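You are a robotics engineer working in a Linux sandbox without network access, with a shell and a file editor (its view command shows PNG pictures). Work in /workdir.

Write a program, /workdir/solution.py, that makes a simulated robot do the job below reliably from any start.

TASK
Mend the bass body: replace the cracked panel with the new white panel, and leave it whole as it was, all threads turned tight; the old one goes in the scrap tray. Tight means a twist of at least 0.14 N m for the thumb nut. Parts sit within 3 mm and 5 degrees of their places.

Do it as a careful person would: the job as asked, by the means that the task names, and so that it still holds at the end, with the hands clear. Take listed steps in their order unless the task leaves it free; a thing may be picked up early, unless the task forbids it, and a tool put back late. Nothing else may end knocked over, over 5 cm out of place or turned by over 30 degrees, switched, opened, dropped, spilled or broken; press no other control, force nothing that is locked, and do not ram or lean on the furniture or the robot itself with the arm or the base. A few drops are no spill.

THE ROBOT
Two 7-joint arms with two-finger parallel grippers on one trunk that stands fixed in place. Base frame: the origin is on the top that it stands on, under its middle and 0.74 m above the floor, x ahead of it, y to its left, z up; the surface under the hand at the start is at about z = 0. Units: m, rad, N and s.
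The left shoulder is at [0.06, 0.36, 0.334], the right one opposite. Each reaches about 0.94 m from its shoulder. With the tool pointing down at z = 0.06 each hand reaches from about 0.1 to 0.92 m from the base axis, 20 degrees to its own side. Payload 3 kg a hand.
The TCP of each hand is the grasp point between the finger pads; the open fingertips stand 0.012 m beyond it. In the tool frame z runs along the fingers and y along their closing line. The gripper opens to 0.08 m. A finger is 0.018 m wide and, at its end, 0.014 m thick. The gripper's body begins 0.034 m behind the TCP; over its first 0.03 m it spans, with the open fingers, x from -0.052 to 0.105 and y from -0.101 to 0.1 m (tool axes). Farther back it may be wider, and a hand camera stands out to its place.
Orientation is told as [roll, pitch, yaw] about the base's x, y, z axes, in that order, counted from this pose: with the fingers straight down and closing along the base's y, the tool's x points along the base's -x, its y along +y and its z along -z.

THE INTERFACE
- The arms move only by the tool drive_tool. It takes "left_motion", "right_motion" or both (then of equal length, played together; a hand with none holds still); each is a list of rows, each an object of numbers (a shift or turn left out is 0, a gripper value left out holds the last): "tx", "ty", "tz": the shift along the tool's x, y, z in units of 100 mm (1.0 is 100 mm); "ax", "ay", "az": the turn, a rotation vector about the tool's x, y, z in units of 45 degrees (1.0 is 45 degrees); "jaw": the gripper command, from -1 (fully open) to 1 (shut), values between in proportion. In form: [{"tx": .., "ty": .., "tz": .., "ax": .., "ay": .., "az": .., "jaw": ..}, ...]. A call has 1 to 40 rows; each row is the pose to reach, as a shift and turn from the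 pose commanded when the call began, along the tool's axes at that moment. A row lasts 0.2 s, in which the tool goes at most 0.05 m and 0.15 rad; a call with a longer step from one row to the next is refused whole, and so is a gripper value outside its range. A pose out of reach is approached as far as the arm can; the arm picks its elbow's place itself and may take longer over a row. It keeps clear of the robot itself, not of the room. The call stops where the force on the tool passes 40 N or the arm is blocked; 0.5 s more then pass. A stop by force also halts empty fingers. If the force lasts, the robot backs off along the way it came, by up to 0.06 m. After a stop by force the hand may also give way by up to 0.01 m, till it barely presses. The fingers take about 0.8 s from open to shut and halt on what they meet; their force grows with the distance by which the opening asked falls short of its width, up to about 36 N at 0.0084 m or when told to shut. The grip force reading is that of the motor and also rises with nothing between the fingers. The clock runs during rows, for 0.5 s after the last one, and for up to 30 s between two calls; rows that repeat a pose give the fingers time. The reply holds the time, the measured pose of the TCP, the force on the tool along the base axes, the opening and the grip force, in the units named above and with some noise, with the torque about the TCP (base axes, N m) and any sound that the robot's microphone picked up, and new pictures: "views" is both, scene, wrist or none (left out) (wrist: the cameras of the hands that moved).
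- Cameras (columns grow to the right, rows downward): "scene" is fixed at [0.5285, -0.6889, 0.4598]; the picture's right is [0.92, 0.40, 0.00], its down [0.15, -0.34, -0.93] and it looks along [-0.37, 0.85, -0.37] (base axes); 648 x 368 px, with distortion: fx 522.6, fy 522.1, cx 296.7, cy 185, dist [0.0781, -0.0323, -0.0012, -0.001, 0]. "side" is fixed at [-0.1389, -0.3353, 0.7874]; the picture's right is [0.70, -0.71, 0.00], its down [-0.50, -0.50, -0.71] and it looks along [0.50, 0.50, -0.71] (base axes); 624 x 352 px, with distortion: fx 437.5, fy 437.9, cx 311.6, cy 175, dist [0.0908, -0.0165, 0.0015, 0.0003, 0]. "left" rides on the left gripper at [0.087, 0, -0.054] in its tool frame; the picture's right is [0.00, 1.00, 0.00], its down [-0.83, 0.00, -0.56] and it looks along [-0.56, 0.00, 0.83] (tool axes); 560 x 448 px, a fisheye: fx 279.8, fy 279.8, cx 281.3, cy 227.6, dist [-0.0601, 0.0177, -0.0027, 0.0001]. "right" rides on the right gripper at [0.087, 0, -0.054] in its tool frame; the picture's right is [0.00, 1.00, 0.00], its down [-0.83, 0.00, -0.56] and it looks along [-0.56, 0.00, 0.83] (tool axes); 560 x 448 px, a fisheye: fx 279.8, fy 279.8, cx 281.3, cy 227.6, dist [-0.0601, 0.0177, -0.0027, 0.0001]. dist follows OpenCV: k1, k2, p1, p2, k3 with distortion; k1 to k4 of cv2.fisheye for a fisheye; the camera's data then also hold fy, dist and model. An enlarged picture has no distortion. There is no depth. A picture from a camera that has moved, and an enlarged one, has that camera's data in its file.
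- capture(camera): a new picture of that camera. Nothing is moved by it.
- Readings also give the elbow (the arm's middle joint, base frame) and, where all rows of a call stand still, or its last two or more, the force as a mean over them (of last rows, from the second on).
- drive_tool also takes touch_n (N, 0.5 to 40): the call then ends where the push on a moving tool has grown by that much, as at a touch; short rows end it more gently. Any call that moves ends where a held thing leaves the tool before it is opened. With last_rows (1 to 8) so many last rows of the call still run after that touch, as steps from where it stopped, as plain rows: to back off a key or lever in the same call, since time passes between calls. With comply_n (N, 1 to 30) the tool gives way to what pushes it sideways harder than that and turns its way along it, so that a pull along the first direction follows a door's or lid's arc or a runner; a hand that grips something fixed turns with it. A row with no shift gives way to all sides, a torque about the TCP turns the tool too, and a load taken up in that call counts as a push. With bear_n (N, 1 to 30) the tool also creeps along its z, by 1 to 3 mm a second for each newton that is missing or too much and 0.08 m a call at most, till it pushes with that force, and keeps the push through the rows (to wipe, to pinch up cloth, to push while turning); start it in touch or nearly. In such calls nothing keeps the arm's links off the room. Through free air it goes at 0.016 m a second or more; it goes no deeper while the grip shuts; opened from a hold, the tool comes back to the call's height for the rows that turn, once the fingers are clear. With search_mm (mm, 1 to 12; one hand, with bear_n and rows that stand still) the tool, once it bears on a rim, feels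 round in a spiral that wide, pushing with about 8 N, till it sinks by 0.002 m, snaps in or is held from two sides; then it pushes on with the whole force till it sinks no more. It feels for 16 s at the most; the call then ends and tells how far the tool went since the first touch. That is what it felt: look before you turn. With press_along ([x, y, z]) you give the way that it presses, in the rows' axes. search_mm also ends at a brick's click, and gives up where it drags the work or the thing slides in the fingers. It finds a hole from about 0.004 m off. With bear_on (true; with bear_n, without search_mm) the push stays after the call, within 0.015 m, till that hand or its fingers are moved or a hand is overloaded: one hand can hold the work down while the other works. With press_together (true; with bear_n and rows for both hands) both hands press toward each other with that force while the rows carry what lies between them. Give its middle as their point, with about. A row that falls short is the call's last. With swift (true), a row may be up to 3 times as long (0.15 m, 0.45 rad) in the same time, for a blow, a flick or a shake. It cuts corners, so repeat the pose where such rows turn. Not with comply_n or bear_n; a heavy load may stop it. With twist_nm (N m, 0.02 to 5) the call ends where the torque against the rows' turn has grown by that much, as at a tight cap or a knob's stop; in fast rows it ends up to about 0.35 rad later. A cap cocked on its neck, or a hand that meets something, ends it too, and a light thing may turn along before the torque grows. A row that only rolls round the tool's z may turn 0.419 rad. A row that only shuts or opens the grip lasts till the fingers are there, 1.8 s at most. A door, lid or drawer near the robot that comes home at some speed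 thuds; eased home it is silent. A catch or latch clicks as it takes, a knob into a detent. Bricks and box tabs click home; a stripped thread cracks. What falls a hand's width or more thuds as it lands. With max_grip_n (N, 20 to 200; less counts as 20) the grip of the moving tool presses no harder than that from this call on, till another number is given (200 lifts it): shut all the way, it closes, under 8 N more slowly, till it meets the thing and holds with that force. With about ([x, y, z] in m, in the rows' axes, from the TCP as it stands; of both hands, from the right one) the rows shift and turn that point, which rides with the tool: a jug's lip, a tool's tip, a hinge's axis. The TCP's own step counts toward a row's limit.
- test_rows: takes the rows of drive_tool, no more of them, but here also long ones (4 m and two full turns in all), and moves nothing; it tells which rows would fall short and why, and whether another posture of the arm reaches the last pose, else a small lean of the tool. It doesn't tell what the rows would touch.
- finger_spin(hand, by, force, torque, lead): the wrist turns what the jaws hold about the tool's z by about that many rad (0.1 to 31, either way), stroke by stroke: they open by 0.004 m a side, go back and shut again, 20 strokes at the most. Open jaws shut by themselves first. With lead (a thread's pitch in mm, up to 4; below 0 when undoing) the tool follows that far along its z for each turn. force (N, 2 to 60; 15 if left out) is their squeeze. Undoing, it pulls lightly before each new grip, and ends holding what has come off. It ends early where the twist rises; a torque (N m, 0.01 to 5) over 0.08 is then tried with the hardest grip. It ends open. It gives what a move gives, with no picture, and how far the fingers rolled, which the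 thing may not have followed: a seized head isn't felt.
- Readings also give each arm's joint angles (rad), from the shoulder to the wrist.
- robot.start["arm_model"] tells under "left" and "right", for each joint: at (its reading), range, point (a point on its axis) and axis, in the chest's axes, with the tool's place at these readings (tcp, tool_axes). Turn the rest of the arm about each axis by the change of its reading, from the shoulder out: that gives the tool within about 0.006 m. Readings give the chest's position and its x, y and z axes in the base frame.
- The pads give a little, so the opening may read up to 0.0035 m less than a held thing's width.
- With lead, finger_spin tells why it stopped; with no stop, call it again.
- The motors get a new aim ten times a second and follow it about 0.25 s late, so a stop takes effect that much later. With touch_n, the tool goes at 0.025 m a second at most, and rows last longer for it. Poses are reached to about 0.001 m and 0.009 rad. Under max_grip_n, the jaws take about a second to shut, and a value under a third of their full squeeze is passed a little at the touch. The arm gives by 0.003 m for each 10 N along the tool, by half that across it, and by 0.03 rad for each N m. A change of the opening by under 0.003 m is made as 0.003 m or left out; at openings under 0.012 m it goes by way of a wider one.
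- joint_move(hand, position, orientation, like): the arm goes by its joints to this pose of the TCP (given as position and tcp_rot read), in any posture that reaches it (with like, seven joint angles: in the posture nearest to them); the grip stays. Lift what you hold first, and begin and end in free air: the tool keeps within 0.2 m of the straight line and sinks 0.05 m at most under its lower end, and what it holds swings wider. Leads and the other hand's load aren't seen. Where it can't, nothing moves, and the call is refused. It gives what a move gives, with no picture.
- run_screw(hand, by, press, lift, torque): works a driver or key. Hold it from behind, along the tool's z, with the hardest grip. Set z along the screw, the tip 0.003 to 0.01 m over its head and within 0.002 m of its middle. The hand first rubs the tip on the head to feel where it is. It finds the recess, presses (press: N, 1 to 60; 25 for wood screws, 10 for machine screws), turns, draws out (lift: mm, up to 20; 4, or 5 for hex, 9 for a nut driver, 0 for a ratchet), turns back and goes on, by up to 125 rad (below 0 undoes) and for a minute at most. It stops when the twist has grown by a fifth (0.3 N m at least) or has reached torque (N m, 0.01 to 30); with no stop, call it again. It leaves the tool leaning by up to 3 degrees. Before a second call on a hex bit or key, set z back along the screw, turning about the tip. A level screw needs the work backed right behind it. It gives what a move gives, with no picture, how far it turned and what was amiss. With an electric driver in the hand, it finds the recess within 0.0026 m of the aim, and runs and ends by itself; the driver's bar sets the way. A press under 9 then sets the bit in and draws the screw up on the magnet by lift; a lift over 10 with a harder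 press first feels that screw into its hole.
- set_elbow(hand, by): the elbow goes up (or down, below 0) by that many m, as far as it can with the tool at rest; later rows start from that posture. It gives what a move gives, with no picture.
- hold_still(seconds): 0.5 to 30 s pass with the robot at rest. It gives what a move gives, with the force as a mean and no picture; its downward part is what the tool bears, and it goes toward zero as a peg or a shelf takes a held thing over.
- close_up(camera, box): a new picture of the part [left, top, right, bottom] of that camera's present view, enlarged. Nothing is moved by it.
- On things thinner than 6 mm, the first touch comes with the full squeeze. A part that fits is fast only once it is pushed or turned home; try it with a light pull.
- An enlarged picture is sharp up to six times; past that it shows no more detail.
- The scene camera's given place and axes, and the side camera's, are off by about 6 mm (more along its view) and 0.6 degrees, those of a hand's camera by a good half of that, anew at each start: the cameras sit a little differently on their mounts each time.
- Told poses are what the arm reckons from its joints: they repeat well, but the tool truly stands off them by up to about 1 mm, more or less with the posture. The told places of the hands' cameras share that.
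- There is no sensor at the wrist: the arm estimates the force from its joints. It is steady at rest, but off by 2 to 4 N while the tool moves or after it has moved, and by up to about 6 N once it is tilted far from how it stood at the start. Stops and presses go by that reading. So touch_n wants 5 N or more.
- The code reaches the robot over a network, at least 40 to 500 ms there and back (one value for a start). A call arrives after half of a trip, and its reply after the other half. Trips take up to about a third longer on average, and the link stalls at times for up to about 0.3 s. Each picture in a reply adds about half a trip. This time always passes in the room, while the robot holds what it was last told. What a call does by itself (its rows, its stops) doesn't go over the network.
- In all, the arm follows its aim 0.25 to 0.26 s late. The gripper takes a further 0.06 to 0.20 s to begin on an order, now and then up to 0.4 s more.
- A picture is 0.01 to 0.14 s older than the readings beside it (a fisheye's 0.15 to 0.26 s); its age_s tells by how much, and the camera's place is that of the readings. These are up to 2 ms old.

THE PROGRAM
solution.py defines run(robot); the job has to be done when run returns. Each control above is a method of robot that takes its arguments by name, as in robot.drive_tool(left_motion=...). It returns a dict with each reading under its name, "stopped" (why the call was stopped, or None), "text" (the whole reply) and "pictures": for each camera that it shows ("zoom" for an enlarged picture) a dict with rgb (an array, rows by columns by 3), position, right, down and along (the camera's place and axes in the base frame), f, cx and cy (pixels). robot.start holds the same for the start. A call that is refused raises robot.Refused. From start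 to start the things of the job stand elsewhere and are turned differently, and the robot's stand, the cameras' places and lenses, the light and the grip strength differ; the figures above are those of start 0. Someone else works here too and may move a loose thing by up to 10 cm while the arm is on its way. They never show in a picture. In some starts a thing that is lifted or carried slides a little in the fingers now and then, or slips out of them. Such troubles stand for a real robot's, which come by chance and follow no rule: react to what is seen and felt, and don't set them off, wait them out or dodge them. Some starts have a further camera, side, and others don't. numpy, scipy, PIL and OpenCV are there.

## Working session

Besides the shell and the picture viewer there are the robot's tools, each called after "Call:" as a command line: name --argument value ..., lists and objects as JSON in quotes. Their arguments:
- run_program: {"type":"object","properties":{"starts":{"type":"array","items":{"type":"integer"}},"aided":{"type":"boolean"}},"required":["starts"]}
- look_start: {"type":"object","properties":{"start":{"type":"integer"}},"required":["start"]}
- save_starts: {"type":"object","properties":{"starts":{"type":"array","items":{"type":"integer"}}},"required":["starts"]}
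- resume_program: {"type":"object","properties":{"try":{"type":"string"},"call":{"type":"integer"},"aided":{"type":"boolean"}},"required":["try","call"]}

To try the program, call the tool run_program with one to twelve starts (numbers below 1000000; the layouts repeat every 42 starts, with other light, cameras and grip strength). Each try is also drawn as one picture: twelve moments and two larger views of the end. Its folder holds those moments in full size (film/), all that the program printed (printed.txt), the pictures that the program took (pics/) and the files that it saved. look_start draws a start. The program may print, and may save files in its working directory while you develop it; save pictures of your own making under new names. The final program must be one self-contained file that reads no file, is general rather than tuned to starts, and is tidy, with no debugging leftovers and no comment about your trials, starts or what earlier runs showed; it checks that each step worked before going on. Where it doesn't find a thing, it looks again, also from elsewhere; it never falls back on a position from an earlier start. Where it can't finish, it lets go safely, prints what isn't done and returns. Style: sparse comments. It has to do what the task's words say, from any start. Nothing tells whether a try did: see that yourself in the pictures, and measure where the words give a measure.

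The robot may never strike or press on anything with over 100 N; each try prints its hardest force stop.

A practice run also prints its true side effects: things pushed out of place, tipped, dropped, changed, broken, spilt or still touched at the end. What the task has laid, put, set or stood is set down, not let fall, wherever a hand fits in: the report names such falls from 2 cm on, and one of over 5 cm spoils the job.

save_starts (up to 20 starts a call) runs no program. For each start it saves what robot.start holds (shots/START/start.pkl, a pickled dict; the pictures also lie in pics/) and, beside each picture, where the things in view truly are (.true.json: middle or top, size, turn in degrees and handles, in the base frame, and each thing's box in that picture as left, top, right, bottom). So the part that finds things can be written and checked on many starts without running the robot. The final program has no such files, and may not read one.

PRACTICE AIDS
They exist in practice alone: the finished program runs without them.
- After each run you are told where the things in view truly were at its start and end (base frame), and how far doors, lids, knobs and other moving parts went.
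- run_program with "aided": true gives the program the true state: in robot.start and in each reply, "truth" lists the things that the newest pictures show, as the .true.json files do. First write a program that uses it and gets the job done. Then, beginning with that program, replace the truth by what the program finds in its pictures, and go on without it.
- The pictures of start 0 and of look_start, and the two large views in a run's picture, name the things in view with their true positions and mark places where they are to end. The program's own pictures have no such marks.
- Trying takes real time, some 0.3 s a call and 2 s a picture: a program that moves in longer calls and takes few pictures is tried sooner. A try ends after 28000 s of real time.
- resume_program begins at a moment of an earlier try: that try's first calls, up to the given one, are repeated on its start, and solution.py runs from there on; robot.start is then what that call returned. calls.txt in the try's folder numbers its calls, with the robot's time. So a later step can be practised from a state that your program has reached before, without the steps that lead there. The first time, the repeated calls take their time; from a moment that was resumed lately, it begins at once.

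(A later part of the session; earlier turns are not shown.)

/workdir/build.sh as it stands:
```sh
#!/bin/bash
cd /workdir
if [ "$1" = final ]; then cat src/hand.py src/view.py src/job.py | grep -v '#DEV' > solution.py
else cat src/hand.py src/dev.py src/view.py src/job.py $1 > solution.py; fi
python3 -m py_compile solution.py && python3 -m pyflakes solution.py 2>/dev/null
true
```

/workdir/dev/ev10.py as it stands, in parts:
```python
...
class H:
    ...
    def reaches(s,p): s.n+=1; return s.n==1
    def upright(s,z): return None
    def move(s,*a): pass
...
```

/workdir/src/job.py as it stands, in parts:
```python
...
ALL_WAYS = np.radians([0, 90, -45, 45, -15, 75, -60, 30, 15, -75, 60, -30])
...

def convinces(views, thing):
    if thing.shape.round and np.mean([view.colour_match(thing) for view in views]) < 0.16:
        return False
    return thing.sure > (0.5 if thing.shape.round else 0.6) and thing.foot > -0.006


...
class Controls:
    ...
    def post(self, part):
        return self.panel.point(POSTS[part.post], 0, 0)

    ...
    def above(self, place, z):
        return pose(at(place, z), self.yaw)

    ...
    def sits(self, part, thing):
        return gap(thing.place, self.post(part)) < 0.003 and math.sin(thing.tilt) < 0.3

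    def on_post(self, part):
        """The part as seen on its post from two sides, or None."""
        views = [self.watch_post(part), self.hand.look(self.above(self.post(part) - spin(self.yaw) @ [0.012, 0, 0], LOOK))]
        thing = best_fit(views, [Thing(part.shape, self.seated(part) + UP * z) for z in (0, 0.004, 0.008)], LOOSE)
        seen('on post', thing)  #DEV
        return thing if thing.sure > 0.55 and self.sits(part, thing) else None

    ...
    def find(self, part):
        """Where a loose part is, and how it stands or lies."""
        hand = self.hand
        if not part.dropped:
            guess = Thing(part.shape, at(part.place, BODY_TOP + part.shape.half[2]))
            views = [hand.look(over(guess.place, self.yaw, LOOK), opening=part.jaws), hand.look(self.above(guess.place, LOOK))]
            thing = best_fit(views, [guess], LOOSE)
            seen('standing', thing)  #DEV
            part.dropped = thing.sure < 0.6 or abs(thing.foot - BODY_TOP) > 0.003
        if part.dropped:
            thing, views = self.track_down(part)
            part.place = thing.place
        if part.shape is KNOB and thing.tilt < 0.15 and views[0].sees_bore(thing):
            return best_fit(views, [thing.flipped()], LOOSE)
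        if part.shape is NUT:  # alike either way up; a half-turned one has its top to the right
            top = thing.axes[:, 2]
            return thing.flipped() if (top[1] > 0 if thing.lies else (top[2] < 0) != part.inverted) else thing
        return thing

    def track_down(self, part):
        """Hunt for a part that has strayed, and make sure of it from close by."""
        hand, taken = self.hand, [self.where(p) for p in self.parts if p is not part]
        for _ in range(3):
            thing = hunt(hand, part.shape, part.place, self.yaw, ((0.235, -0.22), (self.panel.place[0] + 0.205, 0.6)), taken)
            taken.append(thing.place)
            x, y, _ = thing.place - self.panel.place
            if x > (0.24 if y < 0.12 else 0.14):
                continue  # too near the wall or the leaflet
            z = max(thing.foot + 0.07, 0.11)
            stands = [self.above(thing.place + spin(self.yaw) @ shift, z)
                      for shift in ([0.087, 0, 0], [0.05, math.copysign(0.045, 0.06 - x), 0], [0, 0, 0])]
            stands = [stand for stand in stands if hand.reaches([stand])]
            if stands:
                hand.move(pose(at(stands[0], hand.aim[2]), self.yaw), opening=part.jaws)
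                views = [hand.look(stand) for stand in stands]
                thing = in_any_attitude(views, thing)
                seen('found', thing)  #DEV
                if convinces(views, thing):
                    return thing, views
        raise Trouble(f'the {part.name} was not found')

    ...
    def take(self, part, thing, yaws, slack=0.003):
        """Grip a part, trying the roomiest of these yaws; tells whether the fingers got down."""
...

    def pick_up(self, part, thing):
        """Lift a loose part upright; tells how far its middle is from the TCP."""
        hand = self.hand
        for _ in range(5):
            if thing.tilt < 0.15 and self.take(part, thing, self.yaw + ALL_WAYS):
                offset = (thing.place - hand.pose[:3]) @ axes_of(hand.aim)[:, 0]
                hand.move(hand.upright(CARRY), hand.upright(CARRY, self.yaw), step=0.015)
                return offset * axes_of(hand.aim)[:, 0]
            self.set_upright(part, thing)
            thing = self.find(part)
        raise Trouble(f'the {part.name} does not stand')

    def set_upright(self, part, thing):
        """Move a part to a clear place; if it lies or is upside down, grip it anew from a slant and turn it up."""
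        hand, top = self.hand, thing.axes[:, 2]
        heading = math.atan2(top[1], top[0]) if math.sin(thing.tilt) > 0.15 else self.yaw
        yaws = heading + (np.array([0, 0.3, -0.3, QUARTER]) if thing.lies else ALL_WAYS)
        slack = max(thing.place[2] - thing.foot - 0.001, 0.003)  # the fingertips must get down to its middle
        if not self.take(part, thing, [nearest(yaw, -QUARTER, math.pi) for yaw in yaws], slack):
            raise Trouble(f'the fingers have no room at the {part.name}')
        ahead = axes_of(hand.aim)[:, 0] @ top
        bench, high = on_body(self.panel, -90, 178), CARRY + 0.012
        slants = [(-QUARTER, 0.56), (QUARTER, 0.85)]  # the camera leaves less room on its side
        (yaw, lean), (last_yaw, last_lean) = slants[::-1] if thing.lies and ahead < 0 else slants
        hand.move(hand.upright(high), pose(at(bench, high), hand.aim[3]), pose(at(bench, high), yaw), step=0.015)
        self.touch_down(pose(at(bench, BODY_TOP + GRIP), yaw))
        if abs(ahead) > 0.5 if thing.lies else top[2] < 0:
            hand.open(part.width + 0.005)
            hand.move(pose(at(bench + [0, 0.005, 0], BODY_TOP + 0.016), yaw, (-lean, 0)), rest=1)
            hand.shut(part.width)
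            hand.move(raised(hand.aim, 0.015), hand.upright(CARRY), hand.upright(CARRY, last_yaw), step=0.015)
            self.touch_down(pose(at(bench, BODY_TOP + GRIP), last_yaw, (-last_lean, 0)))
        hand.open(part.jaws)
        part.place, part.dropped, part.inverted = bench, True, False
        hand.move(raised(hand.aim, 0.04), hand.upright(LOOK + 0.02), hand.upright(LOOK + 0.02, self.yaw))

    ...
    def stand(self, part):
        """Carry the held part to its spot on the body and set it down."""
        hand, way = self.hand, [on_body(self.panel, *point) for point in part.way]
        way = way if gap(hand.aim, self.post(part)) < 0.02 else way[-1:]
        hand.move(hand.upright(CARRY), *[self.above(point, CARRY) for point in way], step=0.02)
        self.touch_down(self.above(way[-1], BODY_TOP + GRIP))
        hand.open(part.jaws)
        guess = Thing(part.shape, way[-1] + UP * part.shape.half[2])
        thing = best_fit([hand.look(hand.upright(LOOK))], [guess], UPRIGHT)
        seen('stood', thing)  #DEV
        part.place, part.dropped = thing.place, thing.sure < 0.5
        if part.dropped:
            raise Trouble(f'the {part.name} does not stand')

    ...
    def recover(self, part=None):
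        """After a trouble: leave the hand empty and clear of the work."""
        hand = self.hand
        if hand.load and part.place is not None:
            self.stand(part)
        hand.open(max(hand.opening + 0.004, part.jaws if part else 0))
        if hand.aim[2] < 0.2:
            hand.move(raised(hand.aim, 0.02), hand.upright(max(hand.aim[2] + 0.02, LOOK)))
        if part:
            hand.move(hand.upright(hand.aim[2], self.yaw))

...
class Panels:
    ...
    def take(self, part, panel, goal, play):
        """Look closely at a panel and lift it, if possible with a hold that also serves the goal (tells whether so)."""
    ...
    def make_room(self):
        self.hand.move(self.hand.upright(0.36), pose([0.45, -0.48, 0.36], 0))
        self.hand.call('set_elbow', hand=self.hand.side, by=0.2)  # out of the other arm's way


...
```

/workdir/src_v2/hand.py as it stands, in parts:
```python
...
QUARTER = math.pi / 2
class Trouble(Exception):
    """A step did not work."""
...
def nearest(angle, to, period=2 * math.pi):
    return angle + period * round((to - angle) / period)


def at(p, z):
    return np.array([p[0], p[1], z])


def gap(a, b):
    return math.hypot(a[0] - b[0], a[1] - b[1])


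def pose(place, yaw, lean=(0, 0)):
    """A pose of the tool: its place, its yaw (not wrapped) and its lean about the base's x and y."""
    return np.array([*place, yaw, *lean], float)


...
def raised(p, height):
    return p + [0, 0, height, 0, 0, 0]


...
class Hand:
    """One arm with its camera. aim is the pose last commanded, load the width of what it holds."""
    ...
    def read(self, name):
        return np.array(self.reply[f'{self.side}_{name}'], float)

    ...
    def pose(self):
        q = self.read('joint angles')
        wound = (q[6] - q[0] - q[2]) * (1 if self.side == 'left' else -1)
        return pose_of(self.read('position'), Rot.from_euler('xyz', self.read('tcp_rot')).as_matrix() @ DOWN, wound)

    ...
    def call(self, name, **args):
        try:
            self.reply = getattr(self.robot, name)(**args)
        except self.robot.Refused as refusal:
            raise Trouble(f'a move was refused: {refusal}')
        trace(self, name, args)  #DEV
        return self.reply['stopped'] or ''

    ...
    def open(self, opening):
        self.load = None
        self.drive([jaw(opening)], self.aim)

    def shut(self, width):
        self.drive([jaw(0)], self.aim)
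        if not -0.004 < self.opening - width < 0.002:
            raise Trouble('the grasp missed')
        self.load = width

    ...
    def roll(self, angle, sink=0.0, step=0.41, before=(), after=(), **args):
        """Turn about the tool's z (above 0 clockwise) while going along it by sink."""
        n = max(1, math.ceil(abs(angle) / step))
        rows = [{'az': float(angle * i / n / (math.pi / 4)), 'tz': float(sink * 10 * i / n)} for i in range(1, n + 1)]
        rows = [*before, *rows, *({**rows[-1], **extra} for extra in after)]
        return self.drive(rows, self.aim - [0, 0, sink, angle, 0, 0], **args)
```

```bash
cd /workdir && cat src/view.py; cat dev/res.sh dev/sum.sh dev/ctx.sh dev/nuts.py
```

```text
# Colours are [log brightness, log red/green, log green/blue].
TEAL = np.array([4.54, -0.33, 0.10])


class Shape:
    """A convex solid about its middle, with its colour, that colour's spread and a shape to tell it from."""

    def __init__(self, name, points, colour, spread, unlike=None):
        self.name, self.points, self.unlike = name, np.asarray(points, float), unlike
        self.colour, self.spread = np.array(colour), np.array(spread)
        self.half = self.points.max(0)
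        self.round = self.half[0] < 0.02

    def likeness(self, tones):
        like = np.exp(-0.5 * np.sum(((tones - self.colour) / self.spread) ** 2, -1))
        return like ** 2 / (like + 4 * self.unlike.likeness(tones) + 1e-9) if self.unlike else like


def turned(profile):
    """Points of a solid of revolution from (radius, height) pairs in mm."""
    a = np.linspace(0, 2 * math.pi, 40, endpoint=False)
    return np.array([[r * math.cos(t), r * math.sin(t), z] for r, z in profile for t in a]) / 1000


def slab(length, width, height, corner):
    """Points of a box with rounded upright edges, sizes in mm."""
    ring = [[math.copysign(length / 2 - corner, math.cos(t)) + corner * math.cos(t),
             math.copysign(width / 2 - corner, math.sin(t)) + corner * math.sin(t)]
            for k in range(4) for t in k * QUARTER + np.linspace(0.001, QUARTER - 0.001, 6)]
    return np.array([[x, y, z] for x, y in ring for z in (-height / 2, height / 2)]) / 1000


POSTS = (-0.072, -0.024, 0.024, 0.072)  # along a panel; the first is the switch
HOLE = 0.0046
OLD_PANEL = Shape('cracked panel', slab(192, 42, 8, 8), [4.35, 0.25, 0.80], [0.45, 0.12, 0.16])
NEW_PANEL = Shape('white panel', slab(192, 42, 8, 8), [5.10, 0.05, 0.20], [0.35, 0.10, 0.14])
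TRAY = Shape('scrap tray', slab(237, 98, 25, 10), [3.90, 1.10, 0.35], [0.60, 0.30, 0.25])
TIP = Shape('switch tip', turned([(7, -10), (6.9, 6.3), (5.8, 8), (3, 9.4), (0, 10)]), [3.96, 0.66, 1.48], [0.6, 0.18, 0.5])
KNOB = Shape('dome knob', turned([(10.7, -9), (10.5, 6.3), (7, 7.9), (0, 9)]), [3.10, 0.10, 0.20], [0.45, 0.3, 0.3])
NUT = Shape('thumb nut', turned([(11.1, -4), (11.1, 4)]), [4.10, 0.28, 1.10], [0.9, 0.22, 0.42], OLD_PANEL)


class Thing:
    """A shape at a pose, with the holes that show in it. sure is the share of its outline that the last fit found."""

    def __init__(self, shape, place, axes=None, holes=()):
        self.shape, self.place, self.holes = shape, np.array(place, float), holes
        self.axes = np.eye(3) if axes is None else np.array(axes)
        self.sure = 0.0

    @property
    def yaw(self):
        return math.atan2(self.axes[1, 0], self.axes[0, 0])

    @property
    def tilt(self):
        return math.acos(np.clip(self.axes[2, 2], -1, 1))

    @property
    def foot(self):
        return self.place[2] + np.min(self.shape.points @ self.axes[2])

    @property
    def lies(self):
        """Whether it would come to rest on its side."""
        return abs(math.tan(self.tilt)) > self.shape.half[0] / self.shape.half[2]

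    def point(self, *local):
        return self.place + self.axes @ local

    def shifted(self, change):
        return Thing(self.shape, self.point(*change[:3]), self.axes @ turn(change[3:]), self.holes)

    def flipped(self):
        return self.shifted(np.array([0, 0, 0, math.pi, 0, 0]))


def tones(rgb):
    log = np.log(rgb + 4.0)
    return np.stack([log.mean(-1), log[..., 0] - log[..., 1], log[..., 1] - log[..., 2]], -1)


class View:
    """A picture of a hand camera. mount corrects its told pose: a shift and a turn in its own axes."""

    def __init__(self, picture, mount, fingers_apart=False):
        self.rgb, self.fingers_apart = np.asarray(picture['rgb'], np.float32), fingers_apart
        self.told = np.array(picture['position'], float)
        u, _, v = np.linalg.svd(np.array([picture['right'], picture['down'], picture['along']], float).T)
        self.told_axes = u @ v
        self.focal = np.array([picture['f'], picture.get('fy', picture['f'])])
        self.centre = np.array([picture['cx'], picture['cy']])
        self.dist = picture['dist'] if picture.get('model') == 'fisheye' else None
        self.set_mount(mount)
        all_tones = tones(self.rgb[::4, ::4]).reshape(-1, 3)
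        teal = all_tones[(all_tones[:, 1] < -0.18) & (all_tones[:, 0] > 3.6)]
        self.cast = np.clip(np.median(teal, 0) - TEAL, [-0.4, -0.08, -0.08], [0.4, 0.08, 0.08]) if len(teal) > 300 else 0

    def set_mount(self, mount):
        self.eye = self.told + self.told_axes @ mount[:3]
        self.axes = self.told_axes @ turn(mount[3:])

    def project(self, points):
        c = (points - self.eye) @ self.axes
        if self.dist is None:
            return self.centre + self.focal * c[..., :2] / np.maximum(c[..., 2:], 1e-6)
        r = np.hypot(c[..., 0], c[..., 1]) + 1e-12
        a = np.minimum(np.arctan2(r, c[..., 2]), 1.6)
        bent = a * np.polyval([*self.dist[::-1], 1.0], a * a)
        return self.centre + self.focal * c[..., :2] * (bent / r)[..., None]

    def shows(self, points):
        """Which points lie in the picture, and above or between the fingers that fill its lower part."""
        c, pixels = (points - self.eye) @ self.axes, self.project(points)
        across, down, ahead = np.moveaxis(c, -1, 0)
        inside = np.all((pixels > 4) & (pixels < np.array(self.rgb.shape[1::-1]) - 5), -1)
        between = self.fingers_apart & (np.abs(across) < 0.15 * ahead) & (down < 0.7 * ahead)
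        return inside & ((down < 0.26 * ahead) | between) & (ahead > 0.55 * np.linalg.norm(c, axis=-1))

    def in_line(self, a, b):
        """Whether a lies on the line of sight to b."""
        ray = (a - self.eye) / np.linalg.norm(a - self.eye)
        return np.linalg.norm(np.cross(ray, b - self.eye)) < 0.01

    def sample(self, pixels):
        return cv2.remap(self.rgb, pixels.astype(np.float32), None, cv2.INTER_LINEAR, borderMode=cv2.BORDER_REPLICATE)

    def plan(self, middle, half, z, cell):
        """The level plane z about middle as a map: colours, places, and which cells are shown."""
        x, y = (middle[i] + np.arange(-half[i], half[i] + cell / 2, cell) for i in (0, 1))
        places = np.stack([*np.meshgrid(x, y), np.full((len(y), len(x)), z)], -1)
        return self.sample(self.project(places)), places, self.shows(places)

    def colour_match(self, thing):
        """How well the colours just inside a thing's outline suit it, from 0 to 1."""
        pixels, middle = self.outline(thing)[1], self.project(thing.place)
        inside = np.vstack([middle, middle + 0.75 * (pixels - middle)])
        return thing.shape.likeness(tones(self.sample(inside[None])) - self.cast).mean()

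    def sees_bore(self, thing):
        """Whether the top of a standing thing has a dark middle."""
        middle, rim = (self.sample(self.project(turned([(r, 0)]) + thing.place + UP * thing.shape.half[2])[None]).mean()
                       for r in (2, 7))
        log('BORE', thing.shape.name, middle, rim)  #DEV
        return middle < 0.5 * rim

    def trace(self, thing, ring, count, side):
        """Points along a closed line of the thing, with their pixels and normals (outward for side 1)."""
        ring = np.vstack([ring, ring[:1]])
        way = np.r_[0, np.cumsum(np.linalg.norm(np.diff(ring, axis=0), axis=1))]
        stops = np.linspace(0, way[-1], count, endpoint=False)
        points, before, after = (np.stack([np.interp((stops + d) % way[-1], way, c) for c in ring.T], 1)
                                 for d in (0, -0.0005, 0.0005))
        pixels, a, b = (self.project(p @ thing.axes.T + thing.place) for p in (points, before, after))
        normals = (b - a)[:, ::-1] * [1, -1]
        normals /= np.linalg.norm(normals, axis=1, keepdims=True) + 1e-9
        return points, pixels, normals * side * np.sign(np.sum(normals * (pixels - pixels.mean(0))))

    def outline(self, thing):
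        """The shown points of the thing's silhouette (in its own axes), their pixels and outward normals."""
        shape = thing.shape
        rays = shape.points @ thing.axes.T + thing.place - self.eye
        ahead = np.mean(rays / np.linalg.norm(rays, axis=1, keepdims=True), 0)
        flat = rays @ np.linalg.svd(ahead[None])[2][1:].T / np.maximum(rays @ ahead, 1e-4)[:, None]
        hull = shape.points[cv2.convexHull(np.float32(flat * 1000), returnPoints=False)[:, 0]]
        lines = [self.trace(thing, hull, 70 if shape.round else 200, 1)]
        lines += [self.trace(thing, turned([(HOLE * 1000, 4)]) + [u, 0, 0], 20, -1) for u in thing.holes]
        points, pixels, normals = (np.vstack(part) for part in zip(*lines))
        up = thing.axes[2] if shape.round else UP
        clear_of_foot = points @ up > np.min(shape.points @ up) + 0.2 * shape.half[2]  # shadows and reflections blur the foot
        keep = self.shows(points @ thing.axes.T + thing.place) & clear_of_foot
        return points[keep], pixels[keep], normals[keep]

    def edges(self, thing, reach):
        """Where the picture has the thing's edge, within reach pixels of its outline."""
        points, pixels, normals = self.outline(thing)
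        if len(points) == 0:
            return points, pixels, normals, 0
        steps = np.arange(-reach - 3, reach + 3.1, 0.5)
        lines = pixels[:, None] + steps[:, None] * normals[:, None]
        along = normals[:, None, ::-1] * [1, -1]
        rgb = sum(self.sample(lines + d * along) for d in (-1, 0, 1)) / 3
        slope = np.linalg.norm(rgb[:, 8:-4] - rgb[:, 4:-8], axis=-1)
        inner, outer = (thing.shape.likeness(tones(part) - self.cast)
                        for part in ((rgb[:, :-12] + rgb[:, 2:-10]) / 2, (rgb[:, 12:] + rgb[:, 10:-2]) / 2))
        score = slope * np.sqrt(inner) * np.clip(1.2 - outer / (inner + 1e-6), 0.1, 1)
        score *= np.exp(-0.5 * (steps[6:-6] / reach) ** 2)
        rows, last = np.arange(len(points)), slope.shape[1] - 2
        best = np.clip(score.argmax(1), 1, last)
        good = score[rows, best] > 4
        for _ in range(2):
            best = np.clip(best + np.stack([slope[rows, best + d] for d in (-1, 0, 1)]).argmax(0) - 1, 1, last)
        low, top, high = (slope[rows, best + d] for d in (-1, 0, 1))
        good &= (top >= low) & (top >= high)
        offset = steps[6:-6][best] + 0.25 * (high - low) / np.maximum(2 * top - low - high, 1e-6)
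        return points[good], (pixels + offset[:, None] * normals)[good], normals[good], len(points)


# How far a pose may be off, in shift and turn along its own axes; zero holds it.
UPRIGHT = np.array([0.01, 0.01, 0, 0, 0, 0])
LOOSE = np.array([0.01, 0.01, 0.004, 0, 0, 0])
LEVEL = np.array([0.01, 0.01, 0, 0, 0, 0.1])
TILTED = np.array([0.01, 0.01, 0.005, 0.03, 0.03, 0.05])
FREE = np.array([0.015, 0.015, 0.015, 0.2, 0.2, 0.2])
IN_HAND = np.array([0.008, 0.0007, 0.004, 0.01, 0.1, 0.01])
MOUNT_PLAY = np.array([0.003, 0.003, 0.003, 0.008, 0.008, 0.008])
NEAR, WIDE = (9, 5, 3, 2), (20, 14, 9, 5, 3, 2)  # pixels within which edges are sought, round by round


def fit(views, things, play, reaches=NEAR, mount=None):
    """Move the things (and the camera's mount, if given) till their outlines lie on the pictures' edges."""
    play = np.vstack([np.broadcast_to(play, (len(things), 6)), MOUNT_PLAY * (mount is not None), np.zeros(6)])
    play[-1, :len(things)] = 0.4  # pixels by which blur may swell an outline
    free, change = play > 0, np.zeros_like(play)

    def posed():
        if mount is not None:
            for view in views:
                view.set_mount(mount + change[-2])
        return [thing.shifted(c) for thing, c in zip(things, change)]

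    def misses(found):
        now = posed()
        return [np.sum((view.project(points @ now[k].axes.T + now[k].place) - pixels) * normals, 1) + change[-1, k]
                for view, k, (points, pixels, normals, _) in found]

    def residuals(x, found):
        change[free] = x * play[free]
        return np.concatenate(misses(found))

    x = np.zeros(free.sum())
    for reach in reaches:
        found = [(view, k, view.edges(thing, reach)) for k, thing in enumerate(posed()) for view in views]
        miss = residuals(x, found)
        slopes = np.stack([(residuals(x + d, found) - miss) / 0.01 for d in 0.01 * np.eye(len(x))], 1)
        step = np.zeros_like(x)
        for scale in np.array([1, 0.5, 0.3, 0.2, 0.2, 0.2]) * reach:
            weighted = slopes.T / (1 + ((miss + slopes @ step) / scale) ** 2) ** 2 / (0.5 * reach) ** 2
            step = -np.linalg.solve(weighted @ slopes + np.eye(len(x)), weighted @ miss + x)
        x += step
        residuals(x, found)
    result, hits, seen = posed(), np.zeros(len(things)), np.zeros(len(things))
    for miss, (_, k, edges) in zip(misses(found), found):
        hits[k] += np.sum(np.abs(miss) < 1)
        seen[k] += edges[3]
    for k, thing in enumerate(result):
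        thing.sure = hits[k] / max(seen[k], 50)
        thing.swell = change[-1, k]  #DEV
    return result if mount is None else (result, mount + change[-2])


def best_fit(views, guesses, play, reaches=NEAR):
    return max((fit(views, [guess], play, reaches)[0] for guess in guesses), key=lambda thing: thing.sure)


def search(view, shape, middle, half, z, count=1):
    """The likeliest level poses of a shape at height z about middle, best first."""
    cell = 0.0015 if shape.round else 0.003
    rgb, places, shown = view.plan(middle, np.add(half, shape.half[0] + 0.01), z, cell)
    like = np.float32(np.sqrt(shape.likeness(tones(rgb) - view.cast)) * shown)
    n = int((shape.half[0] + 0.025) / cell)
    x, y = np.meshgrid(*[np.arange(-n, n + 1) * cell] * 2)
    best, angle = np.full(like.shape, -1.0), np.zeros(like.shape)
    for yaw in [0.0] if shape.round else np.arange(0, math.pi, math.pi / 48):
        u, v = x * math.cos(yaw) + y * math.sin(yaw), y * math.cos(yaw) - x * math.sin(yaw)
        out = np.hypot(x, y) - shape.half[0] if shape.round else np.maximum(abs(u) - shape.half[0], abs(v) - shape.half[1])
        core, rim = out < 0, (out > 0.003) & (out < 0.012)
        score = cv2.filter2D(like, -1, np.float32(core / core.sum() - rim / rim.sum()), borderType=cv2.BORDER_CONSTANT)
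        angle[score > best] = yaw
        best = np.maximum(best, score)
    found = []
    for _ in range(count):
        i = np.unravel_index(best.argmax(), best.shape)
        if best[i] < (0.12 if shape.round else 0.2):
            break
        found.append(Thing(shape, places[i], spin(angle[i])))
        found[-1].sure = best[i]
        best[np.linalg.norm(places - places[i], axis=-1) < 2 * shape.half[1]] = -1
    return found


def in_any_attitude(views, guess):
    """The best fit of a thing that may have fallen; it counts as level unless another attitude fits clearly better."""
    shape = guess.shape

    def merit(thing):
        sunk = guess.foot - 0.003 - thing.foot if shape.round else 0
        return thing.sure - 20 * max(sunk, 0)

    def best(guesses, reaches):
        return max((fit(views, [thing], FREE, reaches)[0] for thing in guesses), key=merit)

    if shape is TRAY:
        return best_fit(views, [guess], LEVEL, WIDE)
    if shape.round:
        level = best_fit(views, [Thing(shape, guess.place)], FREE * [1, 1, 1, 0, 0, 0], WIDE)
        others = [spin(k * math.pi / 4) @ turn([0, tilt, 0]) for k in range(8) for tilt in (0.6, QUARTER)] + [guess.axes]
    else:
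        level = best_fit(views, [Thing(shape, guess.place, spin(guess.yaw), POSTS)], FREE * [1, 1, 1, 0, 0, 1], WIDE)
        others = [guess.axes @ turn([0, pitch, 0]) for pitch in (-0.3, 0, 0.3)]
    if level.sure > 0.95:
        return level
    others, sight = [Thing(shape, guess.place, axes, level.holes) for axes in others], views[0].eye - guess.place
    for other in others:
        other.place += sight / sight[2] * (guess.foot - other.foot) * shape.round
    other = best(others, WIDE)
    if shape.round and 0.35 < other.sure < 0.8:  # stronger edges nearby may have misled the fit
        other = best([other] + others, NEAR)
        nudges = np.diag([0.004, 0.004, 0.004, 0.4, 0.4, 0])
        for _ in range(2):
            other = best([other.shifted(nudge) for nudge in (*nudges, *-nudges[:5])], NEAR)
    return other if merit(other) > merit(level) + 0.08 else level
#!/bin/bash
for d in runs/$1_start${2:-*}; do echo "== $d $(tail -1 $d/printed.txt | cut -c1-70)"; grep -n "FELL\|TROUBLE\|RESULT\|SETUP" $d/log.txt | sed 's/^[0-9]*:RESULT [0-9]* ok /=/; s/\.0//g; s/, /,/g; s/TROUBLE [a-z_]* /!/; s/FELL //; s/switch \|dome \|thumb \|the //g; s/\] [-0-9]* /]t/' | cut -c1-60 | tr '\n' ' '; echo; done
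#!/bin/bash
# usage: sum.sh runprefix
for d in runs/$1_start*; do echo "== $d $(tail -1 $d/printed.txt | cut -c1-150)"; grep -n "TROUBLE\|Traceback" $d/log.txt | cut -c1-100 | tr '\n' ';'; grep -c "INSERT" $d/log.txt; grep -o "heard: [a-z ,]*" $d/log.txt | sort | uniq -c | tr -s ' \n' ' '; echo; done
#!/bin/bash
# usage: ctx.sh run pattern before after [nth]
f=runs/$1/log.txt; L=$(grep -n "$2" $f | sed -n "${5:-1}p" | cut -d: -f1); sed -n "$((L-$3)),$((L+$4))p" $f | sed 's/stopped in row \([0-9]*\) ([a-z]* hand): /STOP\1 /; s/the force on the tool changed by as much as was asked; the c*/touch/; s/, /,/g; s/  */ /g' | cut -c1-${W:-200}
import glob,re,sys
for f in sorted(sum([glob.glob(f'runs/{p}_start*/log.txt') for p in sys.argv[1:]],[])):
    L=open(f).read().splitlines(); out=[]; ff=''
    for i,l in enumerate(L):
        if 'rose to the torque' in L[i] and i+5<len(L):
            y0=None
            for j in range(i,max(0,i-70),-1):
                if L[j].startswith('THREAD thumb'):
                    y0=re.search(r'y(-?\d+) t',L[j-1]); break
            y1=re.search(r'y(-?\d+) t',L[i+4]); mz=[float(re.search(r'Mz (\S+)',L[i+k]).group(1)) for k in (3,4,5) if 'Mz' in L[i+k]]
            ff=re.search(r'op \S+ (\S+)',L[i+3]).group(1)
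            if y0 and y1 and len(mz)==3: out.append(f"{y0.group(1)}>{y1.group(1)}({int(y0.group(1))-int(y1.group(1))},{mz[1]-mz[2]:.2f})")
            else: out.append('?')
    print(f[5:16],ff,*out)
```

```bash
cd /workdir && cp -r src src_v3 && python3 - <<'E'
p='src/job.py'; s=open(p).read()
def rep(a,b,n=1):
    global s
    assert s.count(a)==n,(a,s.count(a))
    s=s.replace(a,b)
rep("return thing if thing.sure > 0.55 and self.sits(part, thing) else None",
    "return thing if thing.sure > (0.72 if part.dropped else 0.55) and self.sits(part, thing) else None")
rep("""        part.place, part.dropped = thing.place, thing.sure < 0.5
        if part.dropped:
            raise Trouble""","""        part.place = thing.place
        if thing.sure < 0.5:
            part.dropped = True
            raise Trouble""")
rep("pose([0.45, -0.48, 0.36], 0))","pose([0.42, -0.48, 0.36], QUARTER))")
rep("""        if hand.aim[2] < 0.2:
            hand.move(raised""","""        if hand.aim[2] < 0.1:
            hand.move(raised""")
rep("stands = [stand for stand in stands if hand.reaches([stand])]",
    "stands = [stand for stand in stands if hand.reaches([self.above(stand, hand.aim[2]), stand])]")
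rep("hand.move(pose(at(stands[0], hand.aim[2]), self.yaw), opening=part.jaws)","hand.move(self.above(stands[0], hand.aim[2]), opening=part.jaws)")
rep("""                if convinces(views, thing):
                    return thing, views""","""                if convinces(views, thing, 0.2 if gap(thing.place, part.place) < 0.04 else 0):
                    return thing, views""")
rep("def convinces(views, thing):","def convinces(views, thing, credit=0):")
rep("return thing.sure > (0.5 if","return thing.sure + credit > (0.5 if")
rep('''    def pick_up(self, part, thing):''','''    def take_loose(self, part, thing, yaws, slack=0.003):
        """Like take; a part that has strayed is first lifted gently, lest the fingers hold a post."""
        hand, taken = self.hand, self.take(part, thing, yaws, slack)
        if taken and part.dropped and hand.move(raised(hand.aim, 0.006), step=0.002, touch=15):
            hand.open(part.jaws)
            raise Trouble(f'the {part.name} is not loose')
        return taken

    def pick_up(self, part, thing):''')
rep("if thing.tilt < 0.15 and self.take(part, thing, self.yaw + ALL_WAYS):","if thing.tilt < 0.15 and self.take_loose(part, thing, self.yaw + ALL_WAYS):")
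rep("if not self.take(part, thing, [nearest(yaw, -QUARTER, math.pi) for yaw in yaws], slack):","if not self.take_loose(part, thing, [nearest(yaw, -QUARTER, math.pi) for yaw in yaws], slack):")
open(p,'w').write(s)
E
./build.sh && ls runs | tail -3
```

```text
044_start118
044_start119
044_start120
```

Call:
run_program --starts '[116,118,123,114,120,104]' --aided true

```text
start 116: the program ran to its end; ended at 978 s after 407 calls; force stops 0; side effects: none; picture: runs/045_start116/film.png
truly, at the start (base frame, m): white panel middle [0.273, 0.275, 0.012], turned -90.0 degrees; thumb nut middle [0.304, 0.059, 0.056], turned -90.0 degrees; dome knob middle [0.304, 0.059, 0.071], turned -90.0 degrees; thumb nut middle [0.304, 0.011, 0.056], turned -90.0 degrees; dome knob middle [0.304, 0.011, 0.071], turned -90.0 degrees; thumb nut middle [0.304, -0.037, 0.056], turned -90.0 degrees; dome knob middle [0.304, -0.037, 0.071], turned -90.0 degrees; switch tip middle [0.304, -0.085, 0.067], turned -90.0 degrees; cracked panel middle [0.304, -0.013, 0.048], turned -90.0 degrees; scrap tray top [0.391, 0.329, 0.004], turned -100.0 degrees; bass body middle [0.399, -0.09, 0.038], turned -90.0 degrees; leaflet middle [0.604, 0.371, 0.133], turned -90.0 degrees; scrap tray middle [0.391, 0.329, 0.013], turned -100.0 degrees
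truly, at the end (base frame, m): white panel middle [0.306, -0.007, 0.048], turned -91.0 degrees; thumb nut middle [0.308, 0.064, 0.056], turned 106.0 degrees; dome knob middle [0.308, 0.064, 0.071], turned -91.0 degrees; thumb nut middle [0.307, 0.016, 0.056], turned 107.0 degrees; dome knob middle [0.307, 0.016, 0.071], turned -91.0 degrees; thumb nut middle [0.305, -0.032, 0.056], turned 105.0 degrees; dome knob middle [0.305, -0.032, 0.071], turned -91.0 degrees; switch tip middle [0.304, -0.08, 0.067], turned -91.0 degrees; cracked panel middle [0.391, 0.328, 0.008], turned -100.0 degrees; scrap tray top [0.391, 0.329, 0.004], turned -100.0 degrees; bass body middle [0.399, -0.087, 0.038], turned -91.0 degrees; patch plug middle [0.341, -0.521, 0.007], turned 132.0 degrees; patch plug middle [0.299, -0.521, 0.007], turned 8.0 degrees; power plug middle [0.257, -0.528, 0.006], turned 8.0 degrees; patch lead middle [0.32, -0.638, 0.003]; power plug middle [0.215, -0.528, 0.006], turned 98.0 degrees
Done.

start 118: the program ran to its end; ended at 1124 s after 415 calls; force stops 0; side effects: none; picture: runs/045_start118/film.png
truly, at the start (base frame, m): white panel middle [0.273, 0.175, 0.012], turned -90.0 degrees; thumb nut middle [0.304, -0.041, 0.056], turned -90.0 degrees; dome knob middle [0.304, -0.041, 0.071], turned -90.0 degrees; thumb nut middle [0.304, -0.089, 0.056], turned -90.0 degrees; dome knob middle [0.304, -0.089, 0.071], turned -90.0 degrees; thumb nut middle [0.304, -0.137, 0.056], turned -90.0 degrees; dome knob middle [0.304, -0.137, 0.071], turned -90.0 degrees; switch tip middle [0.304, -0.185, 0.067], turned -90.0 degrees; cracked panel middle [0.304, -0.113, 0.048], turned -90.0 degrees; scrap tray top [0.422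, 0.198, 0.004], turned -94.0 degrees; leaflet middle [0.603, 0.268, 0.133], turned -92.0 degrees; scrap tray middle [0.422, 0.198, 0.013], turned -94.0 degrees; bass body middle [0.399, -0.19, 0.038], turned -90.0 degrees
truly, at the end (base frame, m): white panel middle [0.303, -0.111, 0.048], turned -90.0 degrees; thumb nut middle [0.304, -0.039, 0.056], turned 105.0 degrees; dome knob middle [0.304, -0.039, 0.071], turned -90.0 degrees; thumb nut middle [0.304, -0.087, 0.056], turned 103.0 degrees; dome knob middle [0.304, -0.087, 0.071], turned -90.0 degrees; thumb nut middle [0.303, -0.135, 0.056], turned 102.0 degrees; dome knob middle [0.303, -0.135, 0.071], turned -90.0 degrees; switch tip middle [0.303, -0.183, 0.066], turned -91.0 degrees; cracked panel middle [0.424, 0.197, 0.008], turned -94.0 degrees; scrap tray top [0.422, 0.198, 0.004], turned -94.0 degrees; bass body middle [0.398, -0.189, 0.038], turned -90.0 degrees; patch plug middle [0.341, -0.621, 0.007], turned 132.0 degrees; patch plug middle [0.299, -0.621, 0.007], turned 8.0 degrees; power plug middle [0.257, -0.628, 0.006], turned 8.0 degrees; scrap tray middle [0.422, 0.198, 0.013], turned -94.0 degrees; power plug middle [0.215, -0.628, 0.006], turned 98.0 degrees
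Done.

start 123: the program ran to its end; ended at 1016 s after 462 calls; force stops 1, the hardest at 40 N; side effects: none; picture: runs/045_start123/film.png
truly, at the start (base frame, m): white panel middle [0.223, 0.175, 0.012], turned -90.0 degrees; thumb nut middle [0.254, -0.041, 0.056], turned -90.0 degrees; dome knob middle [0.254, -0.041, 0.071], turned -90.0 degrees; thumb nut middle [0.254, -0.089, 0.056], turned -90.0 degrees; dome knob middle [0.254, -0.089, 0.071], turned -90.0 degrees; thumb nut middle [0.254, -0.137, 0.056], turned -90.0 degrees; dome knob middle [0.254, -0.137, 0.071], turned -90.0 degrees; switch tip middle [0.254, -0.185, 0.067], turned -90.0 degrees; cracked panel middle [0.254, -0.113, 0.048], turned -90.0 degrees; scrap tray top [0.327, 0.191, 0.004], turned -91.0 degrees; leaflet middle [0.558, 0.268, 0.133], turned -93.0 degrees; scrap tray middle [0.327, 0.191, 0.013], turned -91.0 degrees; bass body middle [0.349, -0.19, 0.038], turned -90.0 degrees
truly, at the end (base frame, m): white panel middle [0.254, -0.109, 0.048], turned -91.0 degrees; thumb nut middle [0.256, -0.037, 0.056], turned 107.0 degrees; dome knob middle [0.256, -0.037, 0.071], turned -91.0 degrees; thumb nut middle [0.255, -0.085, 0.056], turned 110.0 degrees; dome knob middle [0.255, -0.085, 0.071], turned -91.0 degrees; thumb nut middle [0.254, -0.133, 0.056], turned 108.0 degrees; dome knob middle [0.254, -0.133, 0.071], turned -91.0 degrees; switch tip middle [0.254, -0.181, 0.067], turned -91.0 degrees; cracked panel middle [0.328, 0.192, 0.008], turned -91.0 degrees; scrap tray top [0.327, 0.191, 0.004], turned -91.0 degrees; bass body middle [0.349, -0.187, 0.038], turned -91.0 degrees; patch plug middle [0.291, -0.621, 0.007], turned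 132.0 degrees; scrap tray middle [0.327, 0.191, 0.013], turned -91.0 degrees; patch plug middle [0.249, -0.621, 0.007], turned 8.0 degrees; power plug middle [0.207, -0.628, 0.006], turned 8.0 degrees
Trying again, as a part slipped from the fingers.
Trying again, as a part slipped from the fingers.
Done.

start 114: the program ran to its end; ended at 934 s after 411 calls; force stops 0; side effects: none; picture: runs/045_start114/film.png
truly, at the start (base frame, m): white panel middle [0.223, 0.125, 0.012], turned -90.0 degrees; thumb nut middle [0.254, -0.091, 0.056], turned -90.0 degrees; dome knob middle [0.254, -0.091, 0.071], turned -90.0 degrees; thumb nut middle [0.254, -0.139, 0.056], turned -90.0 degrees; dome knob middle [0.254, -0.139, 0.071], turned -90.0 degrees; thumb nut middle [0.254, -0.187, 0.056], turned -90.0 degrees; dome knob middle [0.254, -0.187, 0.071], turned -90.0 degrees; switch tip middle [0.254, -0.235, 0.067], turned -90.0 degrees; cracked panel middle [0.254, -0.163, 0.048], turned -90.0 degrees; scrap tray top [0.347, 0.139, 0.004], turned -95.0 degrees; leaflet middle [0.554, 0.217, 0.133], turned -92.0 degrees; bass body middle [0.349, -0.24, 0.038], turned -90.0 degrees; scrap tray middle [0.347, 0.139, 0.013], turned -95.0 degrees
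truly, at the end (base frame, m): white panel middle [0.254, -0.16, 0.048], turned -90.0 degrees; thumb nut middle [0.255, -0.089, 0.056], turned 91.0 degrees; dome knob middle [0.255, -0.089, 0.071], turned -90.0 degrees; thumb nut middle [0.254, -0.137, 0.056], turned 106.0 degrees; dome knob middle [0.254, -0.137, 0.071], turned -91.0 degrees; thumb nut middle [0.254, -0.185, 0.056], turned 103.0 degrees; dome knob middle [0.254, -0.185, 0.071], turned -91.0 degrees; switch tip middle [0.254, -0.233, 0.067], turned -91.0 degrees; cracked panel middle [0.348, 0.14, 0.008], turned -95.0 degrees; scrap tray top [0.347, 0.139, 0.004], turned -95.0 degrees; bass body middle [0.349, -0.238, 0.038], turned -90.0 degrees; scrap tray middle [0.347, 0.139, 0.013], turned -95.0 degrees; patch plug middle [0.291, -0.671, 0.007], turned 132.0 degrees; patch plug middle [0.249, -0.671, 0.007], turned 8.0 degrees
Done.

start 120: the program ran to its end; ended at 1023 s after 411 calls; force stops 0; side effects: none; picture: runs/045_start120/film.png
truly, at the start (base frame, m): white panel middle [0.223, 0.175, 0.012], turned -90.0 degrees; thumb nut middle [0.254, -0.041, 0.056], turned -90.0 degrees; dome knob middle [0.254, -0.041, 0.071], turned -90.0 degrees; thumb nut middle [0.254, -0.089, 0.056], turned -90.0 degrees; dome knob middle [0.254, -0.089, 0.071], turned -90.0 degrees; thumb nut middle [0.254, -0.137, 0.056], turned -90.0 degrees; dome knob middle [0.254, -0.137, 0.071], turned -90.0 degrees; switch tip middle [0.254, -0.185, 0.067], turned -90.0 degrees; cracked panel middle [0.254, -0.113, 0.048], turned -90.0 degrees; scrap tray top [0.347, 0.205, 0.004], turned -92.0 degrees; leaflet middle [0.536, 0.26, 0.133], turned -87.0 degrees; bass body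 middle [0.349, -0.19, 0.038], turned -90.0 degrees; scrap tray middle [0.347, 0.205, 0.013], turned -92.0 degrees
truly, at the end (base frame, m): white panel middle [0.257, -0.108, 0.048], turned -91.0 degrees; thumb nut middle [0.258, -0.036, 0.056], turned 90.0 degrees; dome knob middle [0.258, -0.036, 0.071], turned -91.0 degrees; thumb nut middle [0.257, -0.084, 0.056], turned 105.0 degrees; dome knob middle [0.257, -0.084, 0.071], turned -91.0 degrees; thumb nut middle [0.256, -0.132, 0.056], turned 104.0 degrees; dome knob middle [0.256, -0.132, 0.071], turned -92.0 degrees; switch tip middle [0.255, -0.18, 0.066], turned -91.0 degrees; cracked panel middle [0.349, 0.206, 0.008], turned -92.0 degrees; scrap tray top [0.347, 0.205, 0.004], turned -92.0 degrees; bass body middle [0.35, -0.187, 0.038], turned -91.0 degrees; patch plug middle [0.291, -0.621, 0.007], turned 132.0 degrees; patch plug middle [0.249, -0.621, 0.007], turned 8.0 degrees; scrap tray middle [0.347, 0.205, 0.013], turned -92.0 degrees; power plug middle [0.207, -0.628, 0.006], turned 8.0 degrees
Done.

start 104: the program ran to its end; ended at 1072 s after 423 calls; force stops 1, the hardest at 40 N; side effects: none; picture: runs/045_start104/film.png
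truly, at the start (base frame, m): white panel middle [0.273, 0.225, 0.012], turned -90.0 degrees; thumb nut middle [0.304, 0.009, 0.056], turned -90.0 degrees; dome knob middle [0.304, 0.009, 0.071], turned -90.0 degrees; thumb nut middle [0.304, -0.039, 0.056], turned -90.0 degrees; dome knob middle [0.304, -0.039, 0.071], turned -90.0 degrees; thumb nut middle [0.304, -0.087, 0.056], turned -90.0 degrees; dome knob middle [0.304, -0.087, 0.071], turned -90.0 degrees; switch tip middle [0.304, -0.135, 0.067], turned -90.0 degrees; cracked panel middle [0.304, -0.063, 0.048], turned -90.0 degrees; scrap tray top [0.386, 0.269, 0.004], turned -76.0 degrees; leaflet middle [0.624, 0.321, 0.133], turned -90.0 degrees; scrap tray middle [0.386, 0.269, 0.013], turned -76.0 degrees; bass body middle [0.399, -0.14, 0.038], turned -90.0 degrees
truly, at the end (base frame, m): white panel middle [0.307, -0.057, 0.048], turned -92.0 degrees; thumb nut middle [0.309, 0.015, 0.056], turned 87.0 degrees; dome knob middle [0.309, 0.015, 0.071], turned -91.0 degrees; thumb nut middle [0.308, -0.033, 0.056], turned 105.0 degrees; dome knob middle [0.308, -0.033, 0.071], turned -91.0 degrees; thumb nut middle [0.306, -0.081, 0.056], turned 100.0 degrees; dome knob middle [0.306, -0.081, 0.071], turned -91.0 degrees; switch tip middle [0.305, -0.129, 0.067], turned -91.0 degrees; cracked panel middle [0.387, 0.267, 0.008], turned -76.0 degrees; scrap tray top [0.386, 0.269, 0.004], turned -76.0 degrees; bass body middle [0.4, -0.136, 0.038], turned -91.0 degrees; patch plug middle [0.341, -0.571, 0.007], turned 132.0 degrees; patch plug middle [0.299, -0.571, 0.007], turned 8.0 degrees; power plug middle [0.257, -0.578, 0.006], turned 8.0 degrees; power plug middle [0.215, -0.578, 0.006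], turned 98.0 degrees; patch lead middle [0.32, -0.688, 0.003]
Done.
```

```bash
cd /workdir && python3 dev/nuts.py 045; dev/sum.sh 045; ls runs | sed 's/_start.*//' | uniq | tr '\n' ' '; W=220 dev/ctx.sh 045_start123 "rose to the torque" 4 6 2
```

```text
045_start10 0.0 127>87(40,0.21) 128>105(23,0.12) ?
045_start11 36.9 125>91(34,0.10) ? 123>103(20,0.03)
045_start11 39.5 126>106(20,-0.04) 127>107(20,0.05) 126>105(21,-0.04)
045_start11 0.0 125>105(20,-0.15) 124>103(21,0.01) ?
045_start12 37.9 126>90(36,0.09) 125>105(20,-0.04) 125>104(21,-0.12)
045_start12 32.4 125>108(17,0.02) 127>111(16,0.17) 128>109(19,0.11)
== runs/045_start104 Done.
1
 4 heard: pop 4 heard: snap 
== runs/045_start114 Done.
1
 4 heard: pop 4 heard: snap 
== runs/045_start116 Done.
1
 4 heard: pop 4 heard: snap 
== runs/045_start118 Done.
1
 4 heard: pop 4 heard: snap 
== runs/045_start120 Done.
1
 4 heard: pop 4 heard: snap 
== runs/045_start123 Done.
222:TROUBLE scrap a part slipped from the fingers;408:TROUBLE put_on a part slipped from the fingers;2
 4 heard: pop 4 heard: snap 
002 005 006 007 008 009 010 011 012 013 014 015 016 017 018 019 020 021 022 023 024 025 026 027 028 029 030 031 032 033 034 035 036 037 038 039 040 041 042 043 044 045  #323 t737.1 l [0.2552,-0.0873,0.0655] [-3.97,0.004,-0.002] F [0.1,-0.1,-1.3] Mz 0.07 op 0.0312 0.0 
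 #324 t738.8 l [0.2553,-0.0882,0.0658] [-1.567,-0.0,0.007] F [-0.6,0.1,-1.1] Mz 0.02 op 0.0312 0.0 
 #325 t739.8 l [0.2541,-0.0879,0.0681] [-1.576,-0.0,-0.002] F [-0.2,-0.4,-2.0] Mz 0.13 op 0.0312 0.0 
 #326 t741.0 l [0.2542,-0.0879,0.068] [-1.576,-0.0,-0.002] F [-0.3,-0.3,-2.0] Mz 0.13 op 0.0312 0.0 
 #327 t757.0 l [0.2557,-0.0877,0.0681] [-3.812,0.001,0.002] F [0.0,0.9,-2.3] Mz -0.05 op 0.0332 0.0 10 15 0.22 1.25 the twist at the wrist rose to the torque asked for 
 #328 t758.8 l [0.2554,-0.0877,0.0681] [-1.574,-0.002,0.005] F [-0.4,0.8,-1.6] Mz 0.03 op 0.0332 0.1 
 #329 t759.7 l [0.2546,-0.088,0.0661] [-1.581,-0.002,0.004] F [0.6,0.8,-1.7] Mz 0.11 op 0.0332 0.0 
 #330 t760.9 l [0.2551,-0.088,0.0662] [-1.581,-0.004,0.004] F [1.8,1.2,-1.5] Mz 0.15 op 0.0208 32.4 
 #331 t764.1 l [0.2549,-0.0874,0.0662] [-2.475,0.0,0.0] F [0.0,-0.6,-0.9] Mz 0.26 op 0.0204 32.2 HELD thumb nut [0,0,10] y111 t0
 #332 t765.2 l [0.2549,-0.0874,0.0661] [-2.484,0.0,0.0] F [-0.3,0.3,-1.1] Mz 0.09 op 0.0344 0.1 
 #333 t767.6 l [0.2551,-0.0884,0.1201] [-1.578,-0.002,-0.002] F [0.0,0.5,-2.3] Mz 0.02 op 0.0344 0.0 
```

```bash
cd /workdir && for f in src/t[1-8].py; do echo "## $f"; head -c 700 $f | tail -c 600; done | grep -n -i "##\|twist\|spin\|torque" ; sed -n 322,334p runs/045_start123/calls.txt | cut -c1-200
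```

```text
1:## src/t1.py
10:    L.move(at(L.place, 0.06), step=0.002, touch_n=24, views='w## src/t2.py
21: ## src/t3.py
24:        p, = fit([v], [Thing(NEW_PANEL, t['centre'], spin(math.radians(t['yaw'] + 180)))], LEVEL)
26:        return Thing(NEW_PANEL, t['centre'], spin(math.radians(t['yaw'] + 180))).point(0.072, 0, 0)
27:    for mode, off in [('push', (0, 0)), ('push', (1, 0)), ('push', (-1, 0)), ('push', (0, 1.5)), ('push', (0, -1.5)), ('push', (2, 0)), ('push', (-2, 0)), ('search', (2, 0)), ('search', (-2, 1)), ('search', (0, -3)), ('search', (3## src/t4.py
37:            if 'pop' in L.reply## src/t5.py
48:    for i in range(## src/t6.py
59:            log('LOW', round(yaw, 1), a, L.pose[2] - 0.044, 'camer## src/t7.py
65:        s = hand.call('finger_spin', hand='left', by=by, force=15, torque=TIGHT, lead=PITCH * 1000)
70:        hand.shut(0.0## src/t8.py
76:    c.panel = Thing(OLD_PANEL, [0.2045, -0.0615, 0.048], spin(QUARTER))
322 735.7 s drive_tool
323 737.1 s drive_tool
324 738.8 s drive_tool
325 739.8 s drive_tool
326 741.0 s drive_tool
327 757.0 s finger_spin
328 758.8 s drive_tool
329 759.7 s drive_tool
330 760.9 s drive_tool
331 764.1 s drive_tool
332 765.2 s drive_tool
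333 767.6 s drive_tool
334 769.0 s drive_tool
```

```bash
cd /workdir && cat src/t7.py; grep -l "NIP\|TORQ" runs/*/log.txt runs/*/printed.txt 2>/dev/null | head; grep -h "turned\|fingers rolled" runs/045_start123/printed.txt | head -3
```

```text
def run(robot):
    hand = Hand(robot, 'left')
    def nut():
        hand.call('hold_still', seconds=0.5)
        n = min((t for t in hand.reply['truth'] if t['name'] == 'thumb nut'), key=lambda t: gap(t['centre'], hand.pose))
        return n['yaw']
    def confirm(by):
        t = hand.reply['time_s']
        s = hand.call('finger_spin', hand='left', by=by, force=15, torque=TIGHT, lead=PITCH * 1000)
        txt = [l[:200] for l in hand.reply['text'].splitlines() if 'roll' in l]
        hand.aim = hand.pose
        print('confirm', repr(s[:40]), txt[:1], round(hand.reply['time_s'] - t, 1), nut(), round(hand.pose[3], 2), round(hand.pose[2], 4))
    for k in range(4):
        hand.shut(0.0206)
        hand.roll(0.25, step=0.06, after=[{}])
        hand.load = None
        print('nip', nut())
        confirm(0.6)
        hand.roll(-0.9)
    hand.shut(0.0206)
    hand.roll(-1.5, step=0.1, after=[{}])
    hand.load = None
    print('undone', nut())
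    for k in range(4):
        confirm(0.6)
```

```bash
cd /workdir && cat > src/t10.py <<'E'


def run(robot):
    hand = Hand(robot, 'left')
    def state(s=2.0):
        m = []
        for _ in range(5):
            hand.call('hold_still', seconds=0.5); m.append(hand.read('moment')[2])
        n = min((t for t in hand.reply['truth'] if t['name'] == 'thumb nut'), key=lambda t: gap(t['centre'], hand.pose))
        return n['yaw'], round(float(np.mean(m)), 3), round(float(np.std(m)), 3)
    hand.aim = hand.pose
    z = 0.066
    hand.move(hand.upright(z))
    print('start', state(), hand.pose[3])
    hand.shut(0.0206); hand.load = None
    for k in range(14):
        if hand.roll(0.3, step=0.1, after=[{}]): pass
        s = state()
        print('coarse', k, s, round(hand.pose[3], 2))
        if 100 < s[0] < 160: break
        if hand.pose[3] < -3.7:
            hand.open(0.031); hand.roll(hand.aim[3] + 0.3); hand.shut(0.0206); hand.load = None
    hand.open(0.031); hand.roll(hand.aim[3] + 1.0); print('open', state()); hand.shut(0.0206); hand.load = None
    for k in range(22):
        hand.roll(0.07, step=0.07, after=[{}])
        print('fine', k, state(), round(math.degrees(hand.pose[3])))
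    hand.open(0.031); print('open', state())
    for k in range(3):
        hand.roll(0.07, step=0.07, after=[{}]); print('free', state())
E
./build.sh src/t10.py
```

```text
(no output)
```

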